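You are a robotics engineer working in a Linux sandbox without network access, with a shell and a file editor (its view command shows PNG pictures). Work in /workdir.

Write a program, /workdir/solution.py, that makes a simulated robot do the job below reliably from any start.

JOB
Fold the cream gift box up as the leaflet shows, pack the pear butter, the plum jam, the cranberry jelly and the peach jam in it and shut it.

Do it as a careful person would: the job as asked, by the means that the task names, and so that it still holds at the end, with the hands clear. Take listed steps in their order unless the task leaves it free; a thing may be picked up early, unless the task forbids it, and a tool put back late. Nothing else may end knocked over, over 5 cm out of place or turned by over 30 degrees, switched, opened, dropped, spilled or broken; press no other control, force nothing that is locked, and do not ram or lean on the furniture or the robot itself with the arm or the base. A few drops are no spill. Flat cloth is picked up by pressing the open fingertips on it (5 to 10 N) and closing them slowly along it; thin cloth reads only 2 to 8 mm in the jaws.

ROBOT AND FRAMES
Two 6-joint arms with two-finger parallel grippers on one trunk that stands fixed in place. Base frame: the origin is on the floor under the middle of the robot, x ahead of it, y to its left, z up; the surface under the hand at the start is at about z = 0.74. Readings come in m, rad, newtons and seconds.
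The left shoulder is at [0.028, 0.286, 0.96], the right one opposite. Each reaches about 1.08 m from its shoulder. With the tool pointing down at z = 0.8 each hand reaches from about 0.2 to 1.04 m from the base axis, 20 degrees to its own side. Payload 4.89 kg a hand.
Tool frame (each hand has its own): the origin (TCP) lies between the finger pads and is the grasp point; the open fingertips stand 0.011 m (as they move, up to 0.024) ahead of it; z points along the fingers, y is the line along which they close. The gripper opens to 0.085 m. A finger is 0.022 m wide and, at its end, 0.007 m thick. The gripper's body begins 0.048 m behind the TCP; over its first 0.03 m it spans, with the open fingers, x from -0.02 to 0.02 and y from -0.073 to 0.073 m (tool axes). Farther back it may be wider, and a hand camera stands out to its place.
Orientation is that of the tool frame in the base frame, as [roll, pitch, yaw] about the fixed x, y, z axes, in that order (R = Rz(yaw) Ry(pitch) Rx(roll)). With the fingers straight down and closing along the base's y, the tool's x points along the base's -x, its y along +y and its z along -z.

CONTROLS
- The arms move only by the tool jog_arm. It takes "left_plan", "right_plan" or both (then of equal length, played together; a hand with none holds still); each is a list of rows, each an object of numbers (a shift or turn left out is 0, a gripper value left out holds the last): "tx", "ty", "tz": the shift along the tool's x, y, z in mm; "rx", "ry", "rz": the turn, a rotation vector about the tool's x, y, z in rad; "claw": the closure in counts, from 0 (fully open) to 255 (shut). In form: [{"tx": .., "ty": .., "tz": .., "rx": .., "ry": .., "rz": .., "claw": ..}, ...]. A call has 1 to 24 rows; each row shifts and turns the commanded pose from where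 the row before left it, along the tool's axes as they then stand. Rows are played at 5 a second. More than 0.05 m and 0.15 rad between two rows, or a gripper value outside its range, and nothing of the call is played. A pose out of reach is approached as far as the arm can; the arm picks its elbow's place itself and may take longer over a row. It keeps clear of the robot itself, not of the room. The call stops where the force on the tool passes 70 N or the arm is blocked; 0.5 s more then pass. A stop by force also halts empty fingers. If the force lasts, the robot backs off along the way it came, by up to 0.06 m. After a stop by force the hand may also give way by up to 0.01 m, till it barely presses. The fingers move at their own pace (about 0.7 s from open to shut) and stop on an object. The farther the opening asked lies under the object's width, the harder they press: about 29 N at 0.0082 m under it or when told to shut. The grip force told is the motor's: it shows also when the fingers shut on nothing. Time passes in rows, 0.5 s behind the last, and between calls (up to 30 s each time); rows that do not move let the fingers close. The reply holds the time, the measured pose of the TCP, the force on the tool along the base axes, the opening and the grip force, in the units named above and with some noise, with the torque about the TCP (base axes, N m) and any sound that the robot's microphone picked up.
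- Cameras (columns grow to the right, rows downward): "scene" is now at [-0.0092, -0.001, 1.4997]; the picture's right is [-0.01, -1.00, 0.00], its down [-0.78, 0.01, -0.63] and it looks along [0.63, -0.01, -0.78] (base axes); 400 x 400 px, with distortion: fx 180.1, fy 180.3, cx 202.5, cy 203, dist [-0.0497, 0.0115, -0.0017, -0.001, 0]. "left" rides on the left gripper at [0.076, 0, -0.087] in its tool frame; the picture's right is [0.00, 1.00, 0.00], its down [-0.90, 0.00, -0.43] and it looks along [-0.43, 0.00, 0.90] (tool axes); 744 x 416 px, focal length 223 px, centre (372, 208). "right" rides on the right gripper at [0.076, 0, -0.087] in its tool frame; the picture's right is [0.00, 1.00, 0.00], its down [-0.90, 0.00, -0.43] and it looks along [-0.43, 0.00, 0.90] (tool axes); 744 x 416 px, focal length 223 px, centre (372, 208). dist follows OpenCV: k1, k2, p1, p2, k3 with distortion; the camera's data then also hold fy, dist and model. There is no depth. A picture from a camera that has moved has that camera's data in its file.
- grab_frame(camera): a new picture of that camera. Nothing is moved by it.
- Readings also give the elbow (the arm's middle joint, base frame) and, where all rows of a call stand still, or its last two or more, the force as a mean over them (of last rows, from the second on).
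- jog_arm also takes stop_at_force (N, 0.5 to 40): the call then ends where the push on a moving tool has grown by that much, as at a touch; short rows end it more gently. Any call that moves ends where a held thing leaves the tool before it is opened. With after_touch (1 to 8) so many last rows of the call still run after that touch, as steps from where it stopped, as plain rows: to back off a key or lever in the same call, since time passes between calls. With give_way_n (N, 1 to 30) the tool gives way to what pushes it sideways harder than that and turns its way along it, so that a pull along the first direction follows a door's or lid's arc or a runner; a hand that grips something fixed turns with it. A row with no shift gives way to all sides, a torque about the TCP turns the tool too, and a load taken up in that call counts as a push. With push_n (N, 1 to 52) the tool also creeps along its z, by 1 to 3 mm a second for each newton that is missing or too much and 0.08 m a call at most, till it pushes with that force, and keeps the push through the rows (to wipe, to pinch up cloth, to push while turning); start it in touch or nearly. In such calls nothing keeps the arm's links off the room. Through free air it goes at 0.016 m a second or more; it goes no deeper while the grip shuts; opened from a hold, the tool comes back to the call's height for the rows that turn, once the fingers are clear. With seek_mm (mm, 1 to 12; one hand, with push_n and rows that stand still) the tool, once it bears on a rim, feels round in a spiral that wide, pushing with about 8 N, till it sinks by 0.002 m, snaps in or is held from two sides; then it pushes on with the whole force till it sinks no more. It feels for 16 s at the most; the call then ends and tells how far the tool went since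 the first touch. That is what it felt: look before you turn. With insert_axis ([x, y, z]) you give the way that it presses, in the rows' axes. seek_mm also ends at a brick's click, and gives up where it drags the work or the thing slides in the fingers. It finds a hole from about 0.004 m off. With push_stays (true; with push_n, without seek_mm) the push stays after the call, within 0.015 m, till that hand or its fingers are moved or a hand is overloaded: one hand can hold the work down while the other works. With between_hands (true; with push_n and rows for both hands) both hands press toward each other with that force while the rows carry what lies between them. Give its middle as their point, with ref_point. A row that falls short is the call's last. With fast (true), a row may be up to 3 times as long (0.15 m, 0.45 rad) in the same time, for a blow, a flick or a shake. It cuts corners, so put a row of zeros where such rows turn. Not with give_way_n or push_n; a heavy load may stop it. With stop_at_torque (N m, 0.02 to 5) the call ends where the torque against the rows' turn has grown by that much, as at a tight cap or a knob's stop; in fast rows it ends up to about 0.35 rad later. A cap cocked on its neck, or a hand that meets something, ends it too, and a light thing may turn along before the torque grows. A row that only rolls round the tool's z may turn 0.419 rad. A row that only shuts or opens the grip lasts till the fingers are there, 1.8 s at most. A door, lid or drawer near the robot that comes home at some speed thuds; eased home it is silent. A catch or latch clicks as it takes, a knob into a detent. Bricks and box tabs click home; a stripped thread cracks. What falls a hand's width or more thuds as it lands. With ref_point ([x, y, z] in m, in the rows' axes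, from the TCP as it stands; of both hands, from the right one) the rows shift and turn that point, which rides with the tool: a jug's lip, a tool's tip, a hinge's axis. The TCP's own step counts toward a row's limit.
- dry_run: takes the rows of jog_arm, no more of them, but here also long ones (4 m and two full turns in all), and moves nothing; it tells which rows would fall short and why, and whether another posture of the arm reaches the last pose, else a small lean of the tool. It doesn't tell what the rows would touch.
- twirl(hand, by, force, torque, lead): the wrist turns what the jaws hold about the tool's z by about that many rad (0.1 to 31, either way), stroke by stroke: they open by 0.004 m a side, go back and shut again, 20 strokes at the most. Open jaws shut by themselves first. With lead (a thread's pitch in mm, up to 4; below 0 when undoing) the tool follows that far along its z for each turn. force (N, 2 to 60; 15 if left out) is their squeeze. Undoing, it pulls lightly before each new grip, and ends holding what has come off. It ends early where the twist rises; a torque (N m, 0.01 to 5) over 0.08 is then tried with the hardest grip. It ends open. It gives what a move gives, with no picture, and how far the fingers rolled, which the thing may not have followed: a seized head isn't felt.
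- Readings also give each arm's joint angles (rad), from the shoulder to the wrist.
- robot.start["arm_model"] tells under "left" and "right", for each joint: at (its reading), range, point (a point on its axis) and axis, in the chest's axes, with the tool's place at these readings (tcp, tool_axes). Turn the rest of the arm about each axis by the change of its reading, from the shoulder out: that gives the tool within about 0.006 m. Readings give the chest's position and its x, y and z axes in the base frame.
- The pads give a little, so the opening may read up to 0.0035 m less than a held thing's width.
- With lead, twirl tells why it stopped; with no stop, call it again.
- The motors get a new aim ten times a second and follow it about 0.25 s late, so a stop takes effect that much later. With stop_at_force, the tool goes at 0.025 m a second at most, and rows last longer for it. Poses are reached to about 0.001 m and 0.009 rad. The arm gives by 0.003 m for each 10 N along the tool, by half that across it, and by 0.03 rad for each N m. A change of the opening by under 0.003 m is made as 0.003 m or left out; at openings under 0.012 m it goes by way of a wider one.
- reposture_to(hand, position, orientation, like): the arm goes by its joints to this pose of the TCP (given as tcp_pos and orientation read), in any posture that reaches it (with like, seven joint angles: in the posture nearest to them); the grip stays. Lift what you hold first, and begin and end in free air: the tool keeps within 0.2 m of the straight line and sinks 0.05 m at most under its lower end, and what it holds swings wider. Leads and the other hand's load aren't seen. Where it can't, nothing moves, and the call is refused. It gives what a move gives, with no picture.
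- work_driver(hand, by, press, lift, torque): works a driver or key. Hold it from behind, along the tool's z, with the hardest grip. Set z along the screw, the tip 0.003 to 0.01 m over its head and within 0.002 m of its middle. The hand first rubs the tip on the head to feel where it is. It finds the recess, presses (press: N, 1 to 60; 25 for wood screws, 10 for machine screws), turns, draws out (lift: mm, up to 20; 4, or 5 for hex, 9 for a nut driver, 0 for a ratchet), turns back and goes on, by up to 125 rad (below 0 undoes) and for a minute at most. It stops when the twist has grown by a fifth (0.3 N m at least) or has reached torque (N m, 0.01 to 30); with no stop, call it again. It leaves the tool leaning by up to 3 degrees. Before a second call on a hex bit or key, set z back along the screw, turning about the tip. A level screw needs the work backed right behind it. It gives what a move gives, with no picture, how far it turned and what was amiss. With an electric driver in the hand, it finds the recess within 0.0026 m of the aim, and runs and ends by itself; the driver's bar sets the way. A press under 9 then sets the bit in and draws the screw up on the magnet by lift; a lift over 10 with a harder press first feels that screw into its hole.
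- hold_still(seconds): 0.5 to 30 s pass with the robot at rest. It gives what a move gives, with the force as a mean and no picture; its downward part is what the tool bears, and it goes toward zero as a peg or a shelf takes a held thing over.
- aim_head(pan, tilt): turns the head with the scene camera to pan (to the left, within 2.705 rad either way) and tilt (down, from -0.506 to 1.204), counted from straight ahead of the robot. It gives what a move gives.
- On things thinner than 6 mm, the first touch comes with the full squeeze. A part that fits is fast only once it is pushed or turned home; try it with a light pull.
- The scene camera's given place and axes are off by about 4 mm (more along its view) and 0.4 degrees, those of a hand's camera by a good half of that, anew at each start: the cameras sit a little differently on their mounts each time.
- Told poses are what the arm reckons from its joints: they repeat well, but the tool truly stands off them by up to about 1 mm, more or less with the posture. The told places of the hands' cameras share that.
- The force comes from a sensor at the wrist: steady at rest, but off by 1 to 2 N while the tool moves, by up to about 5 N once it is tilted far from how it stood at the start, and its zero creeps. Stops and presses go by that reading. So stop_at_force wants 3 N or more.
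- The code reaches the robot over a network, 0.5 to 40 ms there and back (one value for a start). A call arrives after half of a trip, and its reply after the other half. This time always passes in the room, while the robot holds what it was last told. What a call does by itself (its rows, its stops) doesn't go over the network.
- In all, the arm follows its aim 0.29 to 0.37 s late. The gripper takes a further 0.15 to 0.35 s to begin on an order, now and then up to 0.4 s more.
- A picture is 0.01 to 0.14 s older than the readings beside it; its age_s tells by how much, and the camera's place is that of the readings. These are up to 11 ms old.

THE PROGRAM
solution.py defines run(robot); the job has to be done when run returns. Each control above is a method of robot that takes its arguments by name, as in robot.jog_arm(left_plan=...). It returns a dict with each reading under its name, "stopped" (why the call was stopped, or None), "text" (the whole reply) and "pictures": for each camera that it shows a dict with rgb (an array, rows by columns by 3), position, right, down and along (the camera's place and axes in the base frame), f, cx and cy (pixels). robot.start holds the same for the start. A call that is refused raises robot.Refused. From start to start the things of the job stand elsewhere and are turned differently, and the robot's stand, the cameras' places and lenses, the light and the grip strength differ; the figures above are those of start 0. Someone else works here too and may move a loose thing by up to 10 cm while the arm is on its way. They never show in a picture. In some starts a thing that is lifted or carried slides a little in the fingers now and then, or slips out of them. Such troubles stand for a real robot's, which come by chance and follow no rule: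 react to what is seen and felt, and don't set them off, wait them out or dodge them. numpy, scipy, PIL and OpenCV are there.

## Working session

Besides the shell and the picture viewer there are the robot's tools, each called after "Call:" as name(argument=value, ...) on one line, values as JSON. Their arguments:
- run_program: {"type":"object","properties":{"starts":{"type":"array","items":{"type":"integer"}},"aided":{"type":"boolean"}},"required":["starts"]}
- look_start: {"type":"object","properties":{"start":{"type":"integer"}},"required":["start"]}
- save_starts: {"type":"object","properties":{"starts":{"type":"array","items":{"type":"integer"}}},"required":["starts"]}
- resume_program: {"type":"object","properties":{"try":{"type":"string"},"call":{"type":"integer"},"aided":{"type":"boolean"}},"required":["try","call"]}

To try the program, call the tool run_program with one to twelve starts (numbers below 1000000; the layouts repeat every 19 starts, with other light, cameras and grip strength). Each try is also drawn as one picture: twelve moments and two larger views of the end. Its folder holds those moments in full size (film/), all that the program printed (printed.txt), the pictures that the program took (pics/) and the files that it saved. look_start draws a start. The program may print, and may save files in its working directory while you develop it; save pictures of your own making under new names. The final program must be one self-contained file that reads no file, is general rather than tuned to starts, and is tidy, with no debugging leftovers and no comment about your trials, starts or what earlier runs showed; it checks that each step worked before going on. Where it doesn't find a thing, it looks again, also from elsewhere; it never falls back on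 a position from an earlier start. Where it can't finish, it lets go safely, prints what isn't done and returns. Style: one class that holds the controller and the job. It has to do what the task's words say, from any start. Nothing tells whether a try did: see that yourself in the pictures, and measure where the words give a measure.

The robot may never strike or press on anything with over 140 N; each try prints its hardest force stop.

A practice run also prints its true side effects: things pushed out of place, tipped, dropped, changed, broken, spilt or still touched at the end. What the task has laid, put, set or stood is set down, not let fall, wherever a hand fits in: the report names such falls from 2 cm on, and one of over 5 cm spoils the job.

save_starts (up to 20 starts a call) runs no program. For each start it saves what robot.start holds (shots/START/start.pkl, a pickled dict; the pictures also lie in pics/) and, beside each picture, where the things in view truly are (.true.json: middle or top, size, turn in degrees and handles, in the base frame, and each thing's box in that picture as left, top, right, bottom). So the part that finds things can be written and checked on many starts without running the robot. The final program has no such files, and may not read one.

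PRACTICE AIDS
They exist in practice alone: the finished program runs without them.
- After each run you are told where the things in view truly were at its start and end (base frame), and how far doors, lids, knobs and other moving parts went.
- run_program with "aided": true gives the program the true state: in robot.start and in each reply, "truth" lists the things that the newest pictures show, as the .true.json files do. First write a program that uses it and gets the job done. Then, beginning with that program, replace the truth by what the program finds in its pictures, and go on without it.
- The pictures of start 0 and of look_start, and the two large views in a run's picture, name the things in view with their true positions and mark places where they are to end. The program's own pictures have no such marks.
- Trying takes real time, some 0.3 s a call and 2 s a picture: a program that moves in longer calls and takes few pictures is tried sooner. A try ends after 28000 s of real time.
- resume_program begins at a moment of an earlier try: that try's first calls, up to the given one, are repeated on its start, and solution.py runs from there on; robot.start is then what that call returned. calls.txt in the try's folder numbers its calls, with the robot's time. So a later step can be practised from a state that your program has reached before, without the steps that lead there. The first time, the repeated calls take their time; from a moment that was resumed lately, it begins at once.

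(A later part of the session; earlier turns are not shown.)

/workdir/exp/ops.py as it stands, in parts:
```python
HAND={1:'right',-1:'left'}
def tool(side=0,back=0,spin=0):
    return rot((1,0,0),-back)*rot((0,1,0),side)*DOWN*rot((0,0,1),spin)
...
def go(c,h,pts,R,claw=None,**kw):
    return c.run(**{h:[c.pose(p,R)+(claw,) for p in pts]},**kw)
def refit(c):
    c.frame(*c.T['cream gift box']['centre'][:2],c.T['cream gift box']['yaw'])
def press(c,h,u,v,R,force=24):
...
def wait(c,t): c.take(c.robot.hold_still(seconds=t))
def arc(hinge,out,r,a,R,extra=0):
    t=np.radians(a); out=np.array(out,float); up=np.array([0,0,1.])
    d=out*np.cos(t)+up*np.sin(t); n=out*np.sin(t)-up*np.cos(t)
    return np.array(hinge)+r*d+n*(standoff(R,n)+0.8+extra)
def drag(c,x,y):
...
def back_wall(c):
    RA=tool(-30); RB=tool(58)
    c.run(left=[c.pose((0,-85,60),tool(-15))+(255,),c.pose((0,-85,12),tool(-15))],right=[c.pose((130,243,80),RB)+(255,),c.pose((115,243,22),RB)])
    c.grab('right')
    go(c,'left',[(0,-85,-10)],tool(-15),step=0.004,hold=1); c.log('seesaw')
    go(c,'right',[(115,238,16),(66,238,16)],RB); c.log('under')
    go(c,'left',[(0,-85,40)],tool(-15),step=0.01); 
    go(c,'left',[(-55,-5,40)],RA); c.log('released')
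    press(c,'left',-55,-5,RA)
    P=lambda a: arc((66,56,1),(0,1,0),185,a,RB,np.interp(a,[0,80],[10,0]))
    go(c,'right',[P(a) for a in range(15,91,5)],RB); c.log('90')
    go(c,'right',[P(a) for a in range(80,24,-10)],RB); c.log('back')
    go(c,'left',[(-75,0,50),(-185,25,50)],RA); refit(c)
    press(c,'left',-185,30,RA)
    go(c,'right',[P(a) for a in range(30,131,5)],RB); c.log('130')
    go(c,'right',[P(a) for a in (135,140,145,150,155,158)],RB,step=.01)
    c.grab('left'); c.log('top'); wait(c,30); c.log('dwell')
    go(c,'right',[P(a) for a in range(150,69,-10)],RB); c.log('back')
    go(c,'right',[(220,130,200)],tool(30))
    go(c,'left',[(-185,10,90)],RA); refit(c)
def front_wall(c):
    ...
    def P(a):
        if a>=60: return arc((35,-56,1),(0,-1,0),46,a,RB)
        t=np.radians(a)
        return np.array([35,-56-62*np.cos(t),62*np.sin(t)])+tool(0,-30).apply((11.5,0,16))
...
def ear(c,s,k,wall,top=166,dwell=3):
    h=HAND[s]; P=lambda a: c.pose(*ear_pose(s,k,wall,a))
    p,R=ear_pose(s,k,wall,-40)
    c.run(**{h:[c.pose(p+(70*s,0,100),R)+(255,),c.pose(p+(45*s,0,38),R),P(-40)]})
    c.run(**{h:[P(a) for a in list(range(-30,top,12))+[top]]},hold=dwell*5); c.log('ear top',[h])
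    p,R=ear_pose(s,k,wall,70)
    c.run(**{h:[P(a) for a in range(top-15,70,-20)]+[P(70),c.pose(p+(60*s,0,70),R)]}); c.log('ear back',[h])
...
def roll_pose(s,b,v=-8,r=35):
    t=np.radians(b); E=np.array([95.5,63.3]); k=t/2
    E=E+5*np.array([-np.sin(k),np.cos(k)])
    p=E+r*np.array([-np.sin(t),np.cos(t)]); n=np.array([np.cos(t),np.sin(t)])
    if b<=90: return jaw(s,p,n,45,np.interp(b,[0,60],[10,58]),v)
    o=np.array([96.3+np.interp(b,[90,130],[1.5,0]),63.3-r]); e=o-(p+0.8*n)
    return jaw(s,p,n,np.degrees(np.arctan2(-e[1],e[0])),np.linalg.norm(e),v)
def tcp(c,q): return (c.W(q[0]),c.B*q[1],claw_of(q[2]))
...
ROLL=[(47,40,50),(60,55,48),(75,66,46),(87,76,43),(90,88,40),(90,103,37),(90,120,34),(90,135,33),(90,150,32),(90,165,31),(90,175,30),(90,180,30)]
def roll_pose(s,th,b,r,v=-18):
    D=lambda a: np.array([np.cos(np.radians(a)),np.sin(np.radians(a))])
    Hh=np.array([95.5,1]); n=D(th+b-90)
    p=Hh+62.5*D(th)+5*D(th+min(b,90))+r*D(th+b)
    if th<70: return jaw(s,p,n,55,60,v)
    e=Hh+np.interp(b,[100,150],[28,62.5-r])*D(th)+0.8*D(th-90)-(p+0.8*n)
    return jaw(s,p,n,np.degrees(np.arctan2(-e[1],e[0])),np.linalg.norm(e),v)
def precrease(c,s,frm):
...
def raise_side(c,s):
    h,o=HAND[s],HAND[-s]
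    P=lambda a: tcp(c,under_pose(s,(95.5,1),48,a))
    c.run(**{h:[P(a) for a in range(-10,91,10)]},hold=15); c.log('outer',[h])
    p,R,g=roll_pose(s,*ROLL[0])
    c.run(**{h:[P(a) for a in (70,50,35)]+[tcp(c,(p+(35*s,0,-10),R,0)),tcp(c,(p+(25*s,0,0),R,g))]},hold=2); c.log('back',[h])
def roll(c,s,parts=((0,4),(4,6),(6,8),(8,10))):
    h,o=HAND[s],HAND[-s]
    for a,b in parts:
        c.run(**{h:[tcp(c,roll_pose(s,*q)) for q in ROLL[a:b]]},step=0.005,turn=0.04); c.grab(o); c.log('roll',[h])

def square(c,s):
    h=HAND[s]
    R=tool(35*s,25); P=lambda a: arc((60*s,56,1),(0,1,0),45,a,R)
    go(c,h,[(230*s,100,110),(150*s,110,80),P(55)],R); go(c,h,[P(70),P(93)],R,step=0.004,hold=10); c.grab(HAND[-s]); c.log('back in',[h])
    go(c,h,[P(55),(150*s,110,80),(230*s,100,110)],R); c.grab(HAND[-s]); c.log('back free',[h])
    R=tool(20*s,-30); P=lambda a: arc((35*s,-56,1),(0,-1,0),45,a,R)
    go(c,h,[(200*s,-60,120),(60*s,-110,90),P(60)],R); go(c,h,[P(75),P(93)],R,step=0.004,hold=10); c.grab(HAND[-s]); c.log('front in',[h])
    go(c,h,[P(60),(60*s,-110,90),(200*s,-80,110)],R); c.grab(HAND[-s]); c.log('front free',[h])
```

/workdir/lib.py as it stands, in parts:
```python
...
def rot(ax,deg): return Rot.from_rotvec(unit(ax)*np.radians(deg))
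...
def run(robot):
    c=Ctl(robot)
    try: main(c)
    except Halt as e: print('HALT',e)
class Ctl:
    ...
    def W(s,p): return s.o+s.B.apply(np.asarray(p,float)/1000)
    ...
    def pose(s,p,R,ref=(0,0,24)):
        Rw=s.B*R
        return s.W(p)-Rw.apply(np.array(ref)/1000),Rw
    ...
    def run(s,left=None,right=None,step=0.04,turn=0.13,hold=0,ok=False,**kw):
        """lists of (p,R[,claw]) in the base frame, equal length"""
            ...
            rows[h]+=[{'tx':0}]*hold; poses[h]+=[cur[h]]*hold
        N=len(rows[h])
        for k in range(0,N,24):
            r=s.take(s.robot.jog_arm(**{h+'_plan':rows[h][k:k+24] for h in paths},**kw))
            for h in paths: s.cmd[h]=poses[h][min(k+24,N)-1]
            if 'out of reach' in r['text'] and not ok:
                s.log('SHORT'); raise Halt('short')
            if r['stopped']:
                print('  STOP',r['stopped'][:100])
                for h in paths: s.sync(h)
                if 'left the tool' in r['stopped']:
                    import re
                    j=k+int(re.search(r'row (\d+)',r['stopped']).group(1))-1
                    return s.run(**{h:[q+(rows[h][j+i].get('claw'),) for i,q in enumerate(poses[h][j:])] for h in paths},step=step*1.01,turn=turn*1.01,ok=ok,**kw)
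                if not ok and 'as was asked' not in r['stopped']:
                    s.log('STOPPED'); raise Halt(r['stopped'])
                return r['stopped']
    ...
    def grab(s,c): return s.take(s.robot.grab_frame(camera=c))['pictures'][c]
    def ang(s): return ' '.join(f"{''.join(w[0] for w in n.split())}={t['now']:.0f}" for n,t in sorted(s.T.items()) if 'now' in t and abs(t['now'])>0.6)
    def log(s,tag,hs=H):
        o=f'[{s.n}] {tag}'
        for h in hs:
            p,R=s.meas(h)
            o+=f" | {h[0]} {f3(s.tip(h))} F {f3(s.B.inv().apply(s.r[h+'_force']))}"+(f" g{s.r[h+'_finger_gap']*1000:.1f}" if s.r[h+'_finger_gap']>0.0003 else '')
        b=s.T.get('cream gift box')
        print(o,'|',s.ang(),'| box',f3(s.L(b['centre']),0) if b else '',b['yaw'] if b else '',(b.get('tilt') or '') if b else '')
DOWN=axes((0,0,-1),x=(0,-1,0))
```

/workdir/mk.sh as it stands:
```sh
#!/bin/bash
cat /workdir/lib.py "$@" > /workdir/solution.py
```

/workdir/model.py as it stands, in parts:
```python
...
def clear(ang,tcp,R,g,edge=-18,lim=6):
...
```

Call:
resume_program(try="runs/018_start9", call=65, aided=true)

```text
start 9: the program ran to its end; ended at 272 s after 51 calls; force stops 0; side effects: gift mailer is still touched; gift mailer right side is still touched; gift mailer right inner is still touched; picture: runs/019_start9/film.png
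truly, at the start (base frame, m): cream gift box middle [0.714, -0.012, 0.741], turned -94.0 degrees; pear butter middle [0.808, 0.287, 0.758], turned -96.0 degrees; cream gift box inside top [0.718, -0.013, 0.742], turned -94.0 degrees; plum jam middle [0.698, 0.325, 0.758], turned 41.0 degrees; cranberry jelly middle [0.938, -0.223, 0.758], turned 78.0 degrees; peach jam middle [0.758, -0.276, 0.758], turned 95.0 degrees; cream gift box left front ear middle [0.636, 0.111, 0.741], turned to -0.0 degrees (shut 90.0, open 0.0); cream gift box left inner wall middle [0.726, 0.18, 0.741], turned to 0.0 degrees (shut 90.0, open 0.0); cream gift box right inner wall middle [0.702, -0.205, 0.741], turned to 0.0 degrees (shut 90.0, open 0.0); cream gift box left wall top middle [0.724, 0.148, 0.741], turned to 0.0 degrees (shut 90.0, open 0.0); cream gift box right wall top middle [0.704, -0.172, 0.741], turned to 0.0 degrees (shut 90.0, open 0.0); cream gift box left outer wall middle [0.722, 0.114, 0.741], turned to -0.0 degrees (shut 90.0, open 0.0); cream gift box right front ear middle [0.621, -0.125, 0.741], turned to -0.0 degrees (shut 90.0, open 0.0); cream gift box right outer wall middle [0.706, -0.139, 0.741], turned to -0.0 degrees (shut 90.0, open 0.0); cream gift box front wall middle [0.627, -0.007, 0.741], turned to 0.0 degrees (shut 90.0, open 0.0); cream gift box right back ear middle [0.792, -0.136, 0.741], turned to 0.0 degrees (shut 90.0, open 0.0)
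truly, at the end (base frame, m): cream gift box middle [0.537, -0.006, 0.741], turned -88.0 degrees; pear butter middle [0.808, 0.287, 0.758], turned -96.0 degrees; cream gift box inside top [0.541, -0.006, 0.742], turned -88.0 degrees; plum jam middle [0.698, 0.325, 0.758], turned 41.0 degrees; cream gift box right wall top middle [0.54, -0.1, 0.805], turned to 31.2 degrees (shut 90.0, open 0.0); cream gift box right inner wall middle [0.54, -0.084, 0.781], turned to 118.4 degrees (shut 90.0, open 0.0); cream gift box right front ear middle [0.508, -0.1, 0.771], turned to 89.9 degrees (shut 90.0, open 0.0); cream gift box right outer wall middle [0.54, -0.101, 0.772], turned to 90.3 degrees (shut 90.0, open 0.0); cream gift box right back ear middle [0.582, -0.098, 0.777], turned to 89.9 degrees (shut 90.0, open 0.0); cream gift box left outer wall middle [0.532, 0.121, 0.741], turned to 0.1 degrees (shut 90.0, open 0.0); cream gift box left back ear middle [0.598, 0.115, 0.769], turned to -0.9 degrees (shut 90.0, open 0.0); cream gift box left front ear middle [0.47, 0.109, 0.77], turned to -12.9 degrees (shut 90.0, open 0.0); cream gift box front wall middle [0.48, -0.008, 0.772], turned to 88.8 degrees (shut 90.0, open 0.0); cream gift box back wall middle [0.602, -0.003, 0.771], turned to 72.3 degrees (shut 90.0, open 0.0); cream gift box left wall top middle [0.531, 0.154, 0.741], turned to -0.5 degrees (shut 90.0, open 0.0); cream gift box right lid wing middle [0.626, -0.114, 0.855], turned to 0.6 degrees (shut 90.0, open 0.0)
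truly, parts that move: cream gift box left front ear turns from 90 (shut) to 0 (open) degrees: -0 at the start, -27.7 to -0 on the way, -12.9 at the end; cream gift box left inner wall turns from 90 (shut) to 0 (open) degrees: 0 at the start, 0 to 0.8 on the way, 0.5 at the end; cream gift box right inner wall turns from 90 (shut) to 0 (open) degrees: 0 at the start, 0 to 118.4 on the way, 118.4 at the end; cream gift box left wall top turns from 90 (shut) to 0 (open) degrees: 0 at the start, -0.7 to 0 on the way, -0.5 at the end; cream gift box right wall top turns from 90 (shut) to 0 (open) degrees: 0 at the start, 0 to 96.8 on the way, 31.2 at the end; cream gift box left outer wall turns from 90 (shut) to 0 (open) degrees: -0 at the start, -0 to 0.4 on the way, 0.1 at the end; cream gift box right front ear turns from 90 (shut) to 0 (open) degrees: -0 at the start, -27.7 to 152.4 on the way, 89.9 at the end; cream gift box right outer wall turns from 90 (shut) to 0 (open) degrees: -0 at the start, -0 to 90.4 on the way, 90.3 at the end
[8] press | l 125.2,-8.6,3.0 F -2.7,-4.8,32.7 | bw=78 fw=84 lbe=-1 lfe=-13 l=9 rbe=86 rfe=87 tf=1 | box -0,-1,2 -88.0 
[11] elbow | r 147.2,-7.7,45.0 F 0.6,-2.2,-3.3 | bw=78 fw=84 lbe=-1 lfe=-13 l=9 rbe=86 rfe=87 riw=10 rwt=97 tf=1 | box 0,0,2 -88.0 1
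[20] press | l -44.9,9.2,4.7 F -2.3,-0.3,26.5 | bw=78 fw=84 lbe=-1 lfe=-13 l=9 rbe=86 rfe=87 riw=1 rwt=53 tf=1 | box -0,-1,1 -88.0 
[22] outer | r 99.3,-7.5,48.8 F 1.3,-2.5,-3.6 | bw=78 fw=84 lbe=-1 lfe=-13 l=9 rbe=91 rfe=89 row=90 rwt=50 tf=1 | box -0,-1,1 -88.0 
[23] back | r 183.4,-17.7,73.5 F 0.1,-2.4,-4.2 g57.6 | bw=78 fw=84 lbe=-1 lfe=-13 l=9 rbe=91 rfe=87 row=48 rwt=50 tf=1 | box -0,-1,1 -88.0 
[27] back in | r 59.1,66.7,45.8 F 0.3,2.0,-3.9 | bw=92 fw=84 lbe=-1 lfe=-13 l=6 rbe=89 rfe=87 rlw=-6 row=47 rwt=50 tf=1 | box 0,0,1 -88.0 
[29] back free | r 229.2,100.2,109.8 F -0.2,-1.0,-3.1 | bw=71 fw=84 lbe=-1 lfe=-13 l=7 rbe=89 rfe=87 row=47 rwt=50 tf=1 | box 0,0,1 -88.0 
[32] front in | r 34.2,-64.7,46.3 F -0.5,-4.3,-2.3 | bw=71 fw=92 lbe=-1 lfe=-13 l=7 rbe=89 rfe=89 row=47 rwt=50 tf=1 | box 0,0,1 -88.0 
[34] front free | r 198.7,-79.6,110.3 F -0.4,-2.1,-1.4 | bw=71 fw=90 lbe=-1 lfe=-13 l=7 rbe=89 rfe=89 row=47 rwt=50 tf=1 | box 0,0,1 -88.0 
[38] roll | r 69.6,-17.6,49.0 F 2.0,-1.9,-1.7 g64.9 | bw=71 fw=89 lbe=-1 lfe=-13 l=7 rbe=98 rfe=90 riw=18 row=90 rwt=55 tf=1 | box 0,0,1 -88.0 
  STOP stopped in row 4 (right hand): the held thing left the tool; the commanded pose is now the measured 
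[41] roll | r 70.8,-17.3,44.5 F 3.7,-1.9,0.1 g56.3 | bw=71 fw=89 lbe=-1 lfe=-13 l=7 rbe=97 rfe=90 riw=41 row=90 rwt=50 tf=1 | box 0,0,1 -88.0 
  STOP stopped in row 3 (right hand): the held thing left the tool; the commanded pose is now the measured 
[44] roll | r 73.2,-18.1,40.1 F -0.1,-0.2,0.0 g47.5 | bw=71 fw=89 lbe=-1 lfe=-13 l=7 rbe=94 rfe=90 riw=67 row=90 rwt=40 tf=1 | box -3,0,1 -88.0 1
  STOP stopped in row 3 (right hand): the held thing left the tool; the commanded pose is now the measured 
[47] roll | r 77.9,-18.2,37.5 F -1.0,-2.6,2.9 g38.7 | bw=71 fw=89 lbe=-1 lfe=-13 l=7 rbe=89 rfe=90 riw=94 row=89 rwt=30 tf=1 | box -3,0,1 -88.0 
[49] roll | r 83.8,-17.1,36.9 F -4.1,-1.1,9.3 g27.3 | bw=72 fw=89 lbe=-1 lfe=-13 l=7 rbe=90 rfe=90 riw=113 row=90 rwt=25 tf=1 | box 0,1,1 -88.0 
[51] roll | r 91.6,-17.4,35.6 F -1.8,-0.6,7.4 g21.6 | bw=72 fw=89 lbe=-1 lfe=-13 l=7 rbe=90 rfe=90 riw=118 row=90 rwt=31 tf=1 | box 6,1,1 -88.0
```

```bash
cd /workdir
python - <<'EOF'
s=open('/workdir/exp/ops.py').read()
i=s.index("    go(c,'right',[P(a) for a in range(30,131,5)],RB)"); j=s.index("    go(c,'right',[(220,130,200)]")
s=s[:i]+"""    Q=lambda a: c.pose(*over_pose(a))
    c.run(right=[Q(a) for a in range(30,136,5)])
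    c.run(right=[Q(a) for a in (140,145,150,155)],step=0.003); c.grab('left'); c.log('top'); wait(c,30)
    c.run(right=[Q(a) for a in range(150,69,-5)]); c.log('back')
"""+s[j:]
i=s.index("    R=tool(35*s,25); P="); j=s.index("    R=tool(20*s,-30); P=")
s=s[:i]+"""    R=rot((0,0,1),20*s)*tool(58*s); P=lambda a: arc((78*s,56,1),(0,1,0),45,a,R)
    go(c,h,[(230*s,110,120),(170*s,115,80),P(55)],R); go(c,h,[P(70),P(92)],R,step=0.004,hold=10); c.grab(HAND[-s]); c.log('back in',[h])
    go(c,h,[P(65),(170*s,100,80),(230*s,100,120)],R); c.grab(HAND[-s]); c.log('back free',[h])
"""+s[j:]
s+='''
def over_pose(a):
    R=tool(np.interp(a,[110,140],[58,35]),np.interp(a,[70,100,140],[0,10,10]))
    return arc((66,56,1),(0,1,0),np.interp(a,[100,140],[185,52]),a,R,np.interp(a,[0,80],[10,0])),R
'''
open('/workdir/exp/ops.py','w').write(s)
EOF
cat > /tmp/c.py <<'EOF'
import sys; sys.path.insert(0,'/workdir')
from model import *
exec(open('/workdir/lib.py').read()+open('/workdir/exp/ops.py').read())
for a in (30,60,80,90,100,110,120,125,130,135,140,155):
    p,R=over_pose(a); print(a,p,clear(dict(back=a,bearR=min(0,(140-a)*3)),p-R.apply((0,0,24)),R,0,lim=8))
R=rot((0,0,1),20)*tool(58)
for a in (55,75,92):
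    p=arc((78,56,1),(0,1,0),45,a,R); print(a,p,clear(dict(back=max(a,75),bearR=88),p-R.apply((0,0,24)),R,0,lim=8))
EOF
python /tmp/c.py
```

```text
30 [ 66.  228.9  71.6] finger/tuck -2.9@84,220,96; link/tuck 4.3@84,241,108
60 [ 66.  166.  151.1] finger/tuck -2.3@84,156,175; link/tuck 4.5@84,163,186
80 [ 66.  101.4 180.9] finger/lid 4.9@80,86,170; finger/tuck -1.3@84,92,207; link/tuck 5.2@84,93,212
90 [ 66.   68.6 186. ] finger/lid 6.3@80,56,173; finger/tuck 0.2@72,56,182; link/tuck 6.1@84,56,216
100 [ 66.   37.3 185.6] finger/tuck 0.7@72,24,182
110 [ 66.   17.2 148.4] finger/lid 0.4@76,4,144; finger/wingR 2.9@88,3,147; link/wingR -2.1@121,2,149
120 [ 66.    7.8 110. ] finger/lid 0.2@80,-5,107; finger/wingR 4.1@88,-7,109; link/wingR -0.3@142,-12,118
125 [66.   7.3 91.3] finger/lid 0.3@71,-5,89; finger/wingR 4.7@89,-7,91; link/wingR 2.6@122,-13,100
130 [66.   9.8 73.5] finger/lid 0.6@74,-3,71; finger/wingR 5.5@88,-4,73; link/wingR 6.6@122,-14,84
135 [66.  14.9 56.9] finger/back 7.6@71,12,45; finger/lid 0.8@70,4,53; finger/wingR 6.3@88,0,57
140 [66.  22.3 41.7] finger/back 0.2@72,10,40; finger/lid 1.6@72,9,41; finger/wingR 7.1@88,7,42
155 [66.  11.9 29.5] finger/back 0.3@72,-0,27; finger/lid 0.3@72,-0,27; link/bearR -4.9@129,32,53; finger/wingR 7.3@88,-2,28
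55 [78.  96.5 27.5] link/wingR 0.8@118,89,124; palm/wingR 7.7@142,86,113
75 [78.  82.1 40.6] finger/back 0.1@81,71,56; finger/lid 1.3@87,72,61; finger/bearR 2.9@93,72,60; finger/wingR 1.9@90,73,63; link/wingR -12.1@124,90,129; palm/wingR -5.7@142,86,113
92 [78.  66.5 46.4] finger/back 0.2@78,54,52; finger/lid 1.9@81,54,63; finger/bearR 4.5@93,55,40; finger/wingR 3.8@88,54,65; link/wingR 1.8@106,53,89
```

```bash
cd /workdir; cat > exp/e7.py <<'EOF'
def main(c):
    c.run(left=[(np.array([0.62,0.0,0.92]),c.cmd['left'][1])],right=[(np.array([0.62,-0.40,0.95]),c.cmd['right'][1],255)]); c.grab('left')
    drag(c,0.513+0.018,0)
    back_wall(c); front_wall(c); c.grab('right'); c.log('walls'); refit(c)
    ear(c,1,-1,88,154); ear(c,1,1,88,154)
    precrease(c,1,[c.pose((-70,0,100),tool(-35,-10))])
    RA=tool(-35,-15)
    c.run(left=[c.pose((-45,10,100),RA),c.pose((-45,10,20),RA)]); press(c,'left',-45,10,RA)
    raise_side(c,1)
    c.run(right=[tcp(c,(np.array([230,-18,130]),tool(45),0))])
    square(c,1)
    p,R,g=roll_pose(1,*ROLL[0]); c.run(right=[tcp(c,(p+(25,0,0),R,g))],hold=2)
    roll(c,1,((0,4),(4,6),(6,8),(8,10),(10,12)))
EOF
sed -i "s/print('  STOP',r\['stopped'\]\[:100\])/print('  STOP',r['stopped'][:100]) if 'left the tool' not in r['stopped'] else 0/" lib.py
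python - <<'EOF'
s=open('/workdir/lib.py').read()
s=s.replace("""    def ang(s): return ' '.join(f"{''.join(w[0] for w in n.split())}={t['now']:.0f}" for n,t in sorted(s.T.items()) if 'now' in t and abs(t['now'])>0.6)""","""    last={}
    def ang(s):
        A={''.join(w[0] for w in n.split()):round(t['now']) for n,t in sorted(s.T.items()) if 'now' in t}
        o=' '.join(f'{k}={v}' for k,v in A.items() if v!=s.last.get(k,0)); s.last=A; return o""")
open('/workdir/lib.py','w').write(s)
EOF
./mk.sh exp/ops.py exp/e7.py
```

```text
(no output)
```

Call:
run_program(starts=[9], aided=true)

```text
start 9: the program ran to its end; ended at 269 s after 109 calls; force stops 0; side effects: gift mailer is still touched; gift mailer right side is still touched; gift mailer right inner is still touched; picture: runs/020_start9/film.png
truly, at the start (base frame, m): cream gift box middle [0.714, -0.012, 0.741], turned -94.0 degrees; pear butter middle [0.808, 0.287, 0.758], turned -96.0 degrees; cream gift box inside top [0.718, -0.013, 0.742], turned -94.0 degrees; plum jam middle [0.698, 0.325, 0.758], turned 41.0 degrees; cranberry jelly middle [0.938, -0.223, 0.758], turned 78.0 degrees; peach jam middle [0.758, -0.276, 0.758], turned 95.0 degrees; cream gift box left front ear middle [0.636, 0.111, 0.741], turned to -0.0 degrees (shut 90.0, open 0.0); cream gift box left inner wall middle [0.726, 0.18, 0.741], turned to 0.0 degrees (shut 90.0, open 0.0); cream gift box right inner wall middle [0.702, -0.205, 0.741], turned to 0.0 degrees (shut 90.0, open 0.0); cream gift box left wall top middle [0.724, 0.148, 0.741], turned to 0.0 degrees (shut 90.0, open 0.0); cream gift box right wall top middle [0.704, -0.172, 0.741], turned to 0.0 degrees (shut 90.0,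 open 0.0); cream gift box left outer wall middle [0.722, 0.114, 0.741], turned to -0.0 degrees (shut 90.0, open 0.0); cream gift box right front ear middle [0.621, -0.125, 0.741], turned to -0.0 degrees (shut 90.0, open 0.0); cream gift box right outer wall middle [0.706, -0.139, 0.741], turned to -0.0 degrees (shut 90.0, open 0.0); cream gift box front wall middle [0.627, -0.007, 0.741], turned to 0.0 degrees (shut 90.0, open 0.0); cream gift box right back ear middle [0.792, -0.136, 0.741], turned to 0.0 degrees (shut 90.0, open 0.0)
truly, at the end (base frame, m): cream gift box middle [0.534, 0.0, 0.741], turned -89.0 degrees; pear butter middle [0.808, 0.287, 0.758], turned -96.0 degrees; cream gift box inside top [0.538, 0.0, 0.742], turned -89.0 degrees; plum jam middle [0.698, 0.325, 0.758], turned 41.0 degrees; cream gift box right wall top middle [0.536, -0.094, 0.803], turned to 99.6 degrees (shut 90.0, open 0.0); cream gift box right inner wall middle [0.535, -0.083, 0.773], turned to 65.0 degrees (shut 90.0, open 0.0); cream gift box right outer wall middle [0.536, -0.096, 0.772], turned to 89.3 degrees (shut 90.0, open 0.0); cream gift box left outer wall middle [0.532, 0.127, 0.741], turned to 0.1 degrees (shut 90.0, open 0.0); cream gift box back wall middle [0.589, 0.001, 0.772], turned to 90.9 degrees (shut 90.0, open 0.0); cream gift box left back ear middle [0.593, 0.119, 0.77], turned to -13.1 degrees (shut 90.0, open 0.0); cream gift box front wall middle [0.478, -0.001, 0.772], turned to 89.8 degrees (shut 90.0, open 0.0); cream gift box left front ear middle [0.47, 0.117, 0.77], turned to -12.8 degrees (shut 90.0, open 0.0); cream gift box right lid wing middle [0.589, -0.109, 0.859], turned to -0.0 degrees (shut 90.0, open 0.0); cream gift box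 left wall top middle [0.531, 0.161, 0.741], turned to -0.6 degrees (shut 90.0, open 0.0); cream gift box left lid wing middle [0.585, 0.112, 0.859], turned to 0.2 degrees (shut 90.0, open 0.0); cream gift box lid middle [0.587, 0.001, 0.858], turned to 0.7 degrees (shut 90.0, open 0.0)
truly, parts that move: cream gift box left front ear turns from 90 (shut) to 0 (open) degrees: -0 at the start, -27.7 to -0 on the way, -12.8 at the end; cream gift box left inner wall turns from 90 (shut) to 0 (open) degrees: 0 at the start, 0 to 0.8 on the way, 0.5 at the end; cream gift box right inner wall turns from 90 (shut) to 0 (open) degrees: 0 at the start, 0 to 65 on the way, 65 at the end; cream gift box left wall top turns from 90 (shut) to 0 (open) degrees: 0 at the start, -0.7 to 0 on the way, -0.6 at the end; cream gift box right wall top turns from 90 (shut) to 0 (open) degrees: 0 at the start, 0 to 103.3 on the way, 99.6 at the end; cream gift box left outer wall turns from 90 (shut) to 0 (open) degrees: -0 at the start, -0 to 0.3 on the way, 0.1 at the end; cream gift box right front ear turns from 90 (shut) to 0 (open) degrees: -0 at the start, -27.7 to 152.5 on the way, 89.5 at the end; cream gift box right outer wall turns from 90 (shut) to 0 (open) degrees: -0 at the start, -0 to 90.4 on the way, 89.3 at the end
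30.0,2.0 F -0.5,-1.4,18.1 | r 67.4,13.8,32.3 F -1.1,4.9,6.7 | bw=148 lbe=-12 liw=1 lwt=-1 l=2 rbe=-12 | box -0,-1,1 -90.0 
[40] back | l -184.5,30.0,2.1 F -0.0,-2.4,20.8 | r 66.4,135.5,167.2 F -0.1,-2.6,-3.8 | bw=152 lbe=-13 l=1 rbe=-13 | box -0,-2,1 -90.0 
[49] press | l -69.7,19.9,7.3 F -0.8,-1.0,19.2 | bw=92 | box 0,0,1 -90.0 
[50] under | l -69.8,19.9,7.3 F -0.2,-1.4,19.0 | r 35.2,-119.5,-30.3 F -0.2,-2.2,-0.7 |  | box 0,0,1 -90.0 
[52] 130 | l -69.8,20.5,7.3 F -0.2,0.5,18.3 | r 36.0,-32.1,38.7 F -0.5,-4.0,-0.8 | fw=127 | box 0,2,1 -89.0 
[53] top | l -69.8,20.5,7.3 F -0.6,0.9,17.9 | r 35.3,-17.5,25.2 F -0.0,-6.3,6.4 | fw=148 lfe=-21 rfe=-21 | box 0,2,1 -89.0 
[55] back | l -70.0,20.4,7.2 F -0.7,-1.6,21.8 | r 60.8,-120.0,89.8 F -0.4,-2.0,-1.6 | fw=90 lfe=-13 rfe=-13 | box 0,3,1 -89.0 
[56] walls | l -70.0,20.4,7.2 F -0.7,-1.6,21.8 | r 60.8,-120.0,89.8 F -0.4,-2.0,-1.6 |  | box 0,3,1 -89.0 
[59] ear top | r 66.9,-29.9,14.7 F 0.7,-0.5,-2.1 | fw=84 rfe=152 | box 0,0,1 -88.0 
[60] ear back | r 175.3,-26.6,85.0 F -0.4,-1.6,-2.8 |  | box 0,0,1 -89.0 
[63] ear top | r 66.1,30.8,14.9 F 0.4,-2.5,-1.9 | bw=83 rbe=150 rfe=88 | box 0,0,1 -89.0 
[64] ear back | r 173.8,24.9,85.3 F -0.3,-1.8,-3.2 |  | box 0,0,1 -89.0 
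[71] press | l 124.7,-8.0,3.1 F -0.9,-1.7,18.5 | fw=83 rbe=85 | box -0,-1,1 -88.0 
[74] elbow | r 147.0,-8.4,44.1 F 0.8,-2.2,-3.1 | riw=10 rwt=97 | box -0,-1,1 -88.0 
[83] press | l -45.0,9.7,4.9 F -1.5,-2.3,19.6 | riw=1 rwt=53 | box -0,-1,1 -89.0 
[85] outer | r 100.1,-8.7,47.5 F 0.9,-2.4,-3.6 | rbe=89 rfe=89 row=88 rwt=50 | box -0,-1,1 -89.0 
[86] back | r 183.4,-18.8,73.4 F 0.1,-2.1,-4.0 g57.6 | rfe=88 row=47 | box -0,-1,1 -89.0 
[90] back in | r 77.7,66.1,45.1 F 0.2,-1.1,-4.4 | bw=92 row=46 | box -0,-1,1 -89.0 
[92] back free | r 230.3,99.3,119.3 F -0.2,-2.1,-4.4 |  | box -0,-1,1 -89.0 
[95] front in | r 35.5,-65.8,45.7 F -0.0,-2.6,-1.2 | fw=92 rfe=89 riw=0 | box -0,-1,1 -89.0 
[97] front free | r 199.7,-80.7,109.6 F -0.1,-1.7,-1.4 | fw=90 liw=0 | box -0,-1,1 -89.0 
[101] roll | r 70.4,-19.1,48.5 F 1.0,-1.6,-2.5 g64.5 | bw=91 riw=4 row=88 rwt=72 | box -0,-1,1 -89.0 
[103] roll | r 74.0,-18.7,39.1 F 1.9,-0.4,-1.8 g46.9 | rbe=90 rfe=90 riw=7 row=90 rwt=97 | box -1,-1,1 -89.0 
[105] roll | r 81.3,-19.0,34.3 F -0.2,0.0,-1.3 g28.8 | riw=32 rwt=103 | box -1,-1,1 -89.0 
[107] roll | r 88.1,-19.0,32.8 F -2.4,1.4,-0.4 g14.7 | riw=61 rwt=102 | box -1,-1,1 -89.0 
[109] roll | r 89.9,-19.0,33.5 F -9.7,1.4,1.2 g14.1 | riw=65 row=89 rwt=100 | box -0,-1,1 -89.0
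```

```bash
cd /workdir; cat > exp/e8.py <<'EOF'
def main(c):
    c.grab('left'); refit(c)
    p,R,g=roll_pose(1,*ROLL[-1])
    for cl in (232,240,255):
        c.run(right=[(c.W(p),c.B*R,cl)],hold=5); c.grab('left'); c.log(f'pinch {c.r["right_grip_force"]}',['right'])
    c.run(right=[(c.W(p),c.B*R,170)],hold=8); c.grab('left'); c.log(f'open',['right'])
EOF
./mk.sh exp/ops.py exp/e8.py
```

```text
(no output)
```

Call:
resume_program(try="runs/020_start9", call=109, aided=true)

```text
start 9: the program ran to its end; ended at 278 s after 9 calls; force stops 0; side effects: gift mailer is still touched; gift mailer right inner is still touched; picture: runs/021_start9/film.png
truly, at the start (base frame, m): cream gift box middle [0.714, -0.012, 0.741], turned -94.0 degrees; pear butter middle [0.808, 0.287, 0.758], turned -96.0 degrees; cream gift box inside top [0.718, -0.013, 0.742], turned -94.0 degrees; plum jam middle [0.698, 0.325, 0.758], turned 41.0 degrees; cranberry jelly middle [0.938, -0.223, 0.758], turned 78.0 degrees; peach jam middle [0.758, -0.276, 0.758], turned 95.0 degrees; cream gift box left front ear middle [0.636, 0.111, 0.741], turned to -0.0 degrees (shut 90.0, open 0.0); cream gift box left inner wall middle [0.726, 0.18, 0.741], turned to 0.0 degrees (shut 90.0, open 0.0); cream gift box right inner wall middle [0.702, -0.205, 0.741], turned to 0.0 degrees (shut 90.0, open 0.0); cream gift box left wall top middle [0.724, 0.148, 0.741], turned to 0.0 degrees (shut 90.0, open 0.0); cream gift box right wall top middle [0.704, -0.172, 0.741], turned to 0.0 degrees (shut 90.0, open 0.0); cream gift box left outer wall middle [0.722, 0.114, 0.741], turned to -0.0 degrees (shut 90.0, open 0.0); cream gift box right front ear middle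 [0.621, -0.125, 0.741], turned to -0.0 degrees (shut 90.0, open 0.0); cream gift box right outer wall middle [0.706, -0.139, 0.741], turned to -0.0 degrees (shut 90.0, open 0.0); cream gift box front wall middle [0.627, -0.007, 0.741], turned to 0.0 degrees (shut 90.0, open 0.0); cream gift box right back ear middle [0.792, -0.136, 0.741], turned to 0.0 degrees (shut 90.0, open 0.0)
truly, at the end (base frame, m): cream gift box middle [0.534, -0.002, 0.741], turned -89.0 degrees; pear butter middle [0.808, 0.287, 0.758], turned -96.0 degrees; cream gift box inside top [0.538, -0.002, 0.742], turned -89.0 degrees; plum jam middle [0.698, 0.325, 0.758], turned 41.0 degrees; cream gift box right wall top middle [0.536, -0.096, 0.803], turned to 91.9 degrees (shut 90.0, open 0.0); cream gift box right inner wall middle [0.536, -0.079, 0.776], turned to 60.1 degrees (shut 90.0, open 0.0); cream gift box right outer wall middle [0.536, -0.098, 0.772], turned to 88.9 degrees (shut 90.0, open 0.0); cream gift box left outer wall middle [0.532, 0.125, 0.741], turned to 0.2 degrees (shut 90.0, open 0.0); cream gift box back wall middle [0.59, -0.001, 0.772], turned to 90.9 degrees (shut 90.0, open 0.0); cream gift box left back ear middle [0.593, 0.117, 0.77], turned to -13.1 degrees (shut 90.0, open 0.0); cream gift box front wall middle [0.478, -0.003, 0.772], turned to 89.8 degrees (shut 90.0, open 0.0); cream gift box left front ear middle [0.47, 0.115, 0.77], turned to -12.8 degrees (shut 90.0, open 0.0); cream gift box right lid wing middle [0.59, -0.111, 0.859], turned to -0.0 degrees (shut 90.0, open 0.0); cream gift box left wall top middle [0.531, 0.159, 0.741], turned to -0.6 degrees (shut 90.0, open 0.0); cream gift box left lid wing middle [0.585, 0.11, 0.859], turned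 to 0.2 degrees (shut 90.0, open 0.0); cream gift box lid middle [0.588, -0.001, 0.858], turned to 0.7 degrees (shut 90.0, open 0.0)
truly, parts that move: cream gift box left front ear turns from 90 (shut) to 0 (open) degrees: -0 at the start, -27.7 to -0 on the way, -12.8 at the end; cream gift box left inner wall turns from 90 (shut) to 0 (open) degrees: 0 at the start, 0 to 0.8 on the way, 0.5 at the end; cream gift box right inner wall turns from 90 (shut) to 0 (open) degrees: 0 at the start, 0 to 69.4 on the way, 60.1 at the end; cream gift box left wall top turns from 90 (shut) to 0 (open) degrees: 0 at the start, -0.7 to 0 on the way, -0.6 at the end; cream gift box right wall top turns from 90 (shut) to 0 (open) degrees: 0 at the start, 0 to 103.3 on the way, 91.9 at the end; cream gift box left outer wall turns from 90 (shut) to 0 (open) degrees: -0 at the start, -0 to 0.3 on the way, 0.2 at the end; cream gift box right front ear turns from 90 (shut) to 0 (open) degrees: -0 at the start, -27.7 to 152.5 on the way, 89.5 at the end; cream gift box right outer wall turns from 90 (shut) to 0 (open) degrees: -0 at the start, -0 to 90.4 on the way, 88.9 at the end
[3] pinch 30.1 | r 91.6,-17.5,33.4 F -12.4,1.5,0.2 g14.1 | bw=91 fw=90 lbe=-13 lfe=-13 rbe=90 rfe=90 riw=67 row=89 rwt=98 | box 1,-0,1 -89.0 
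[5] pinch 29.8 | r 91.9,-17.5,33.4 F -11.7,1.3,0.4 g14.1 | riw=68 rwt=97 | box 2,-0,1 -89.0 
[7] pinch 30.0 | r 92.2,-17.6,33.4 F -10.8,0.4,1.7 g13.6 | riw=69 rwt=96 | box 2,-0,1 -89.0 
[9] open | r 92.2,-17.9,33.8 F -0.3,-0.5,0.0 g28.4 | riw=60 rwt=92 | box 2,-0,1 -89.0
```

```bash
cd /workdir; cat > exp/e8.py <<'EOF'
def main(c):
    c.grab('left'); refit(c)
    p,R,g=roll_pose(1,*ROLL[-1])
    c.run(right=[(c.W(p),c.B*R,170)],hold=4)
    for b,r in ((140,34),(140,52)):
        c.run(right=[tcp(c,roll_pose(1,90,b,r))],hold=3,step=0.01)
    c.log('deep',['right'])
    for b in (155,165,172):
        c.run(right=[tcp(c,roll_pose(1,90,b,52))],step=0.003,turn=0.03,hold=3); c.grab('left'); c.log(f'pinch {b} {c.r["right_grip_force"]}',['right'])
    p,R,g=roll_pose(1,90,180,52)
    for cl in (232,255):
        c.run(right=[(c.W(p),c.B*R,cl)],hold=5); c.grab('left'); c.log(f'pinch {c.r["right_grip_force"]}',['right'])
EOF
./mk.sh exp/ops.py exp/e8.py
```

```text
(no output)
```

Call:
resume_program(try="runs/020_start9", call=109, aided=true)

```text
start 9: the program ran to its end; ended at 286 s after 15 calls; force stops 0; side effects: gift mailer is still touched; gift mailer right side is still touched; gift mailer right inner is still touched; picture: runs/022_start9/film.png
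truly, at the start (base frame, m): cream gift box middle [0.714, -0.012, 0.741], turned -94.0 degrees; pear butter middle [0.808, 0.287, 0.758], turned -96.0 degrees; cream gift box inside top [0.718, -0.013, 0.742], turned -94.0 degrees; plum jam middle [0.698, 0.325, 0.758], turned 41.0 degrees; cranberry jelly middle [0.938, -0.223, 0.758], turned 78.0 degrees; peach jam middle [0.758, -0.276, 0.758], turned 95.0 degrees; cream gift box left front ear middle [0.636, 0.111, 0.741], turned to -0.0 degrees (shut 90.0, open 0.0); cream gift box left inner wall middle [0.726, 0.18, 0.741], turned to 0.0 degrees (shut 90.0, open 0.0); cream gift box right inner wall middle [0.702, -0.205, 0.741], turned to 0.0 degrees (shut 90.0, open 0.0); cream gift box left wall top middle [0.724, 0.148, 0.741], turned to 0.0 degrees (shut 90.0, open 0.0); cream gift box right wall top middle [0.704, -0.172, 0.741], turned to 0.0 degrees (shut 90.0, open 0.0); cream gift box left outer wall middle [0.722, 0.114, 0.741], turned to -0.0 degrees (shut 90.0, open 0.0); cream gift box right front ear middle [0.621, -0.125, 0.741], turned to -0.0 degrees (shut 90.0, open 0.0); cream gift box right outer wall middle [0.706, -0.139, 0.741], turned to -0.0 degrees (shut 90.0, open 0.0); cream gift box front wall middle [0.627, -0.007, 0.741], turned to 0.0 degrees (shut 90.0, open 0.0); cream gift box right back ear middle [0.792, -0.136, 0.741], turned to 0.0 degrees (shut 90.0, open 0.0)
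truly, at the end (base frame, m): cream gift box middle [0.534, 0.001, 0.741], turned -89.0 degrees; pear butter middle [0.808, 0.287, 0.758], turned -96.0 degrees; cream gift box inside top [0.538, 0.001, 0.742], turned -89.0 degrees; cranberry jelly middle [0.938, -0.223, 0.758], turned 78.0 degrees; peach jam middle [0.758, -0.276, 0.758], turned 95.0 degrees; cream gift box right front ear middle [0.504, -0.093, 0.771], turned to 89.5 degrees (shut 90.0, open 0.0); cream gift box right inner wall middle [0.536, -0.09, 0.773], turned to 92.3 degrees (shut 90.0, open 0.0); cream gift box right outer wall middle [0.536, -0.095, 0.772], turned to 89.8 degrees (shut 90.0, open 0.0); cream gift box right wall top middle [0.536, -0.093, 0.803], turned to 88.1 degrees (shut 90.0, open 0.0); cream gift box left outer wall middle [0.532, 0.128, 0.741], turned to 0.1 degrees (shut 90.0, open 0.0); cream gift box back wall middle [0.59, 0.002, 0.772], turned to 90.5 degrees (shut 90.0, open 0.0); cream gift box left back ear middle [0.594, 0.119, 0.77], turned to -13.1 degrees (shut 90.0, open 0.0); cream gift box front wall middle [0.477, 0.0, 0.772], turned to 88.8 degrees (shut 90.0, open 0.0); cream gift box left front ear middle [0.47, 0.118, 0.77], turned to -12.8 degrees (shut 90.0, open 0.0); cream gift box left wall top middle [0.532, 0.161, 0.741], turned to -0.6 degrees (shut 90.0, open 0.0); cream gift box right lid wing middle [0.59, -0.109, 0.859], turned to -0.0 degrees (shut 90.0, open 0.0)
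truly, parts that move: cream gift box left front ear turns from 90 (shut) to 0 (open) degrees: -0 at the start, -12.8 to -0 on the way, -12.8 at the end; cream gift box left inner wall turns from 90 (shut) to 0 (open) degrees: 0 at the start, 0 to 0 on the way, 0 at the end; cream gift box right inner wall turns from 90 (shut) to 0 (open) degrees: 0 at the start, 0 to 94.7 on the way, 92.3 at the end; cream gift box left wall top turns from 90 (shut) to 0 (open) degrees: 0 at the start, -0.6 to 0 on the way, -0.6 at the end; cream gift box right wall top turns from 90 (shut) to 0 (open) degrees: 0 at the start, 0 to 100.4 on the way, 88.1 at the end; cream gift box left outer wall turns from 90 (shut) to 0 (open) degrees: -0 at the start, -0 to 0.1 on the way, 0.1 at the end; cream gift box right front ear turns from 90 (shut) to 0 (open) degrees: -0 at the start, -0 to 89.5 on the way, 89.5 at the end; cream gift box right outer wall turns from 90 (shut) to 0 (open) degrees: -0 at the start, -0 to 89.8 on the way, 89.8 at the end
[4] deep | r 79.8,-18.0,16.7 F 0.0,0.1,-0.5 g38.5 | bw=91 fw=90 lbe=-13 lfe=-13 lwt=-1 l=1 riw=51 row=89 rwt=93 | box 0,0,1 -89.0 
[6] pinch 155 0.7 | r 85.6,-18.2,12.5 F -0.2,0.0,-0.5 g27.9 | riw=57 row=90 rwt=100 | box 0,0,1 -89.0 
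[8] pinch 165 3.3 | r 87.8,-17.9,12.2 F -5.6,0.1,1.5 g20.0 | riw=65 row=89 rwt=99 | box 0,0,1 -89.0 
[11] pinch 172 1.3 | r 90.4,-17.5,12.4 F 3.4,-0.1,-0.4 g12.8 | fw=89 riw=94 row=90 rwt=86 | box 0,0,1 -89.0 
[13] pinch 0.2 | r 92.8,-17.2,12.1 F 0.4,-0.3,-0.3 g7.9 | bw=90 riw=92 rwt=87 | box -1,0,1 -89.0 
   NOTE 14 heard: click, click
[15] pinch 29.5 | r 92.7,-17.2,12.1 F 0.5,0.2,-0.4 g6.4 | rwt=88 | box -1,0,1 -89.0
```

```bash
cd /workdir; python - <<'EOF'
import glob
from PIL import Image
fs=sorted(glob.glob('/workdir/runs/022*/pics/*_left.png'))[-6:]
W=Image.new('RGB',(1440,560))
for i,f in enumerate([fs[0],fs[2],fs[-1]]): W.paste(Image.open(f).rotate(180).crop((420,80,660,360)).resize((480,560),Image.LANCZOS),(480*i,0))
W.save('/workdir/view/a.png')
EOF
```

```text
(no output)
```

View /workdir/view/a.png

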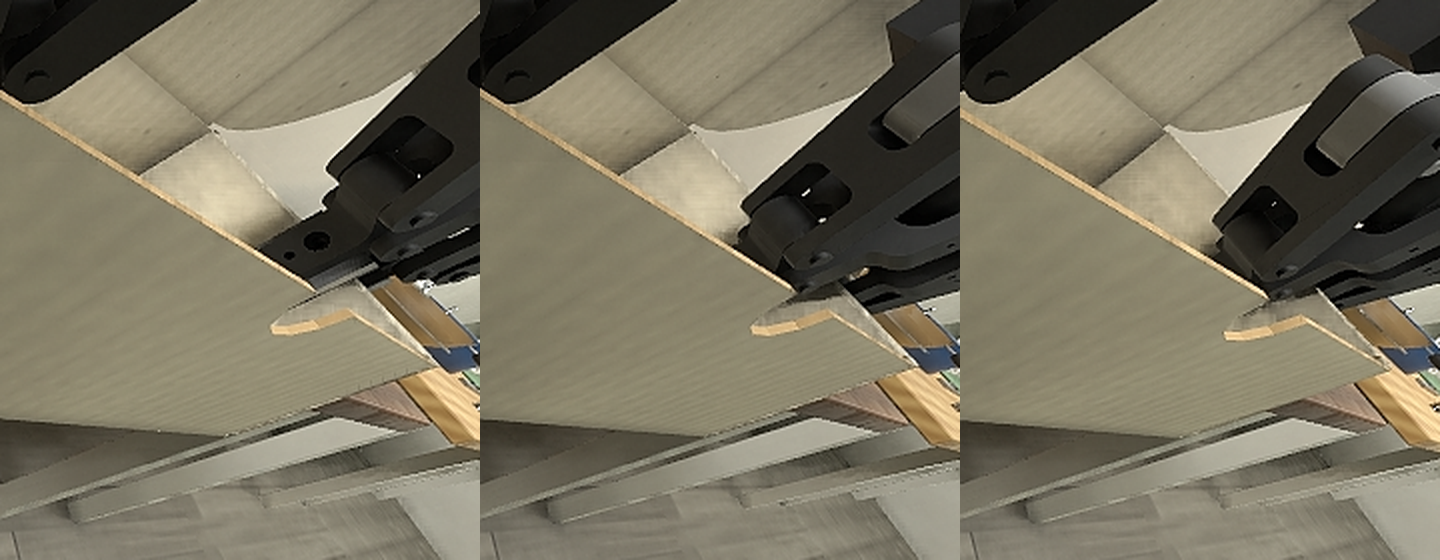

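```bash
cd /workdir; tail -3 runs/022_start9/calls.txt | cut -c1-150
python - <<'EOF'
s=open('/workdir/exp/ops.py').read()
import re
s=re.sub(r"ROLL=\[.*\]\n","ROLL=[(47,40,52),(60,55,51),(75,66,50),(87,76,48),(90,88,46),(90,103,45),(90,120,45),(90,135,48),(90,150,52),(90,165,52),(90,173,52),(90,180,52)]\n",s)
s+='''
def pinch(c,s,v=-18):
    h=HAND[s]; O=(0,0,24)
    c.run(**{h:[c.pose((93*s,v,100),DOWN)+(160,),c.pose((93*s,v,25),DOWN)]})
    c.run(**{h:[c.pose((93*s,v,25),DOWN)+(255,)]},hold=5); c.log('pinch',[h])
def unpinch(c,s,v=-18):
    h=HAND[s]; c.run(**{h:[c.cmd[h]+(170,)]},hold=4); c.run(**{h:[c.pose((93*s,v,100),DOWN)]})
    c.run(**{h:[c.pose((93*s,v,105),DOWN)+(255,)]})
'''
open('/workdir/exp/ops.py','w').write(s)
EOF
cat > exp/e8.py <<'EOF'
def main(c):
    c.grab('left'); refit(c)
    go(c,'left',[(-45,10,30),(-70,0,110),(-200,-20,130)],tool(-35,-15)); c.grab('left'); c.log('free')
    ear(c,-1,-1,89,154); ear(c,-1,1,89,154); c.grab('left'); c.log('ears')
    unpinch(c,1); c.grab('right'); refit(c)
    precrease(c,-1,[])
    refit(c); pinch(c,1)
    raise_side(c,-1)
    c.run(left=[tcp(c,(np.array([-230,-18,130]),tool(-45),0))]); c.grab('left'); c.log('raised')
    square(c,-1)
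    p,R,g=roll_pose(-1,*ROLL[0]); c.run(left=[tcp(c,(p+(-25,0,0),R,g))],hold=2)
    roll(c,-1,((0,4),(4,6),(6,9),(9,12)))
    c.run(left=[c.cmd['left']+(255,)],hold=5); c.log('lock')
    unpinch(c,-1); unpinch(c,1); c.grab('right'); c.grab('scene'); c.log('free')
EOF
./mk.sh exp/ops.py exp/e8.py
```

```text
122 283.8 s grab_frame
123 286.1 s jog_arm
124 286.1 s grab_frame
```

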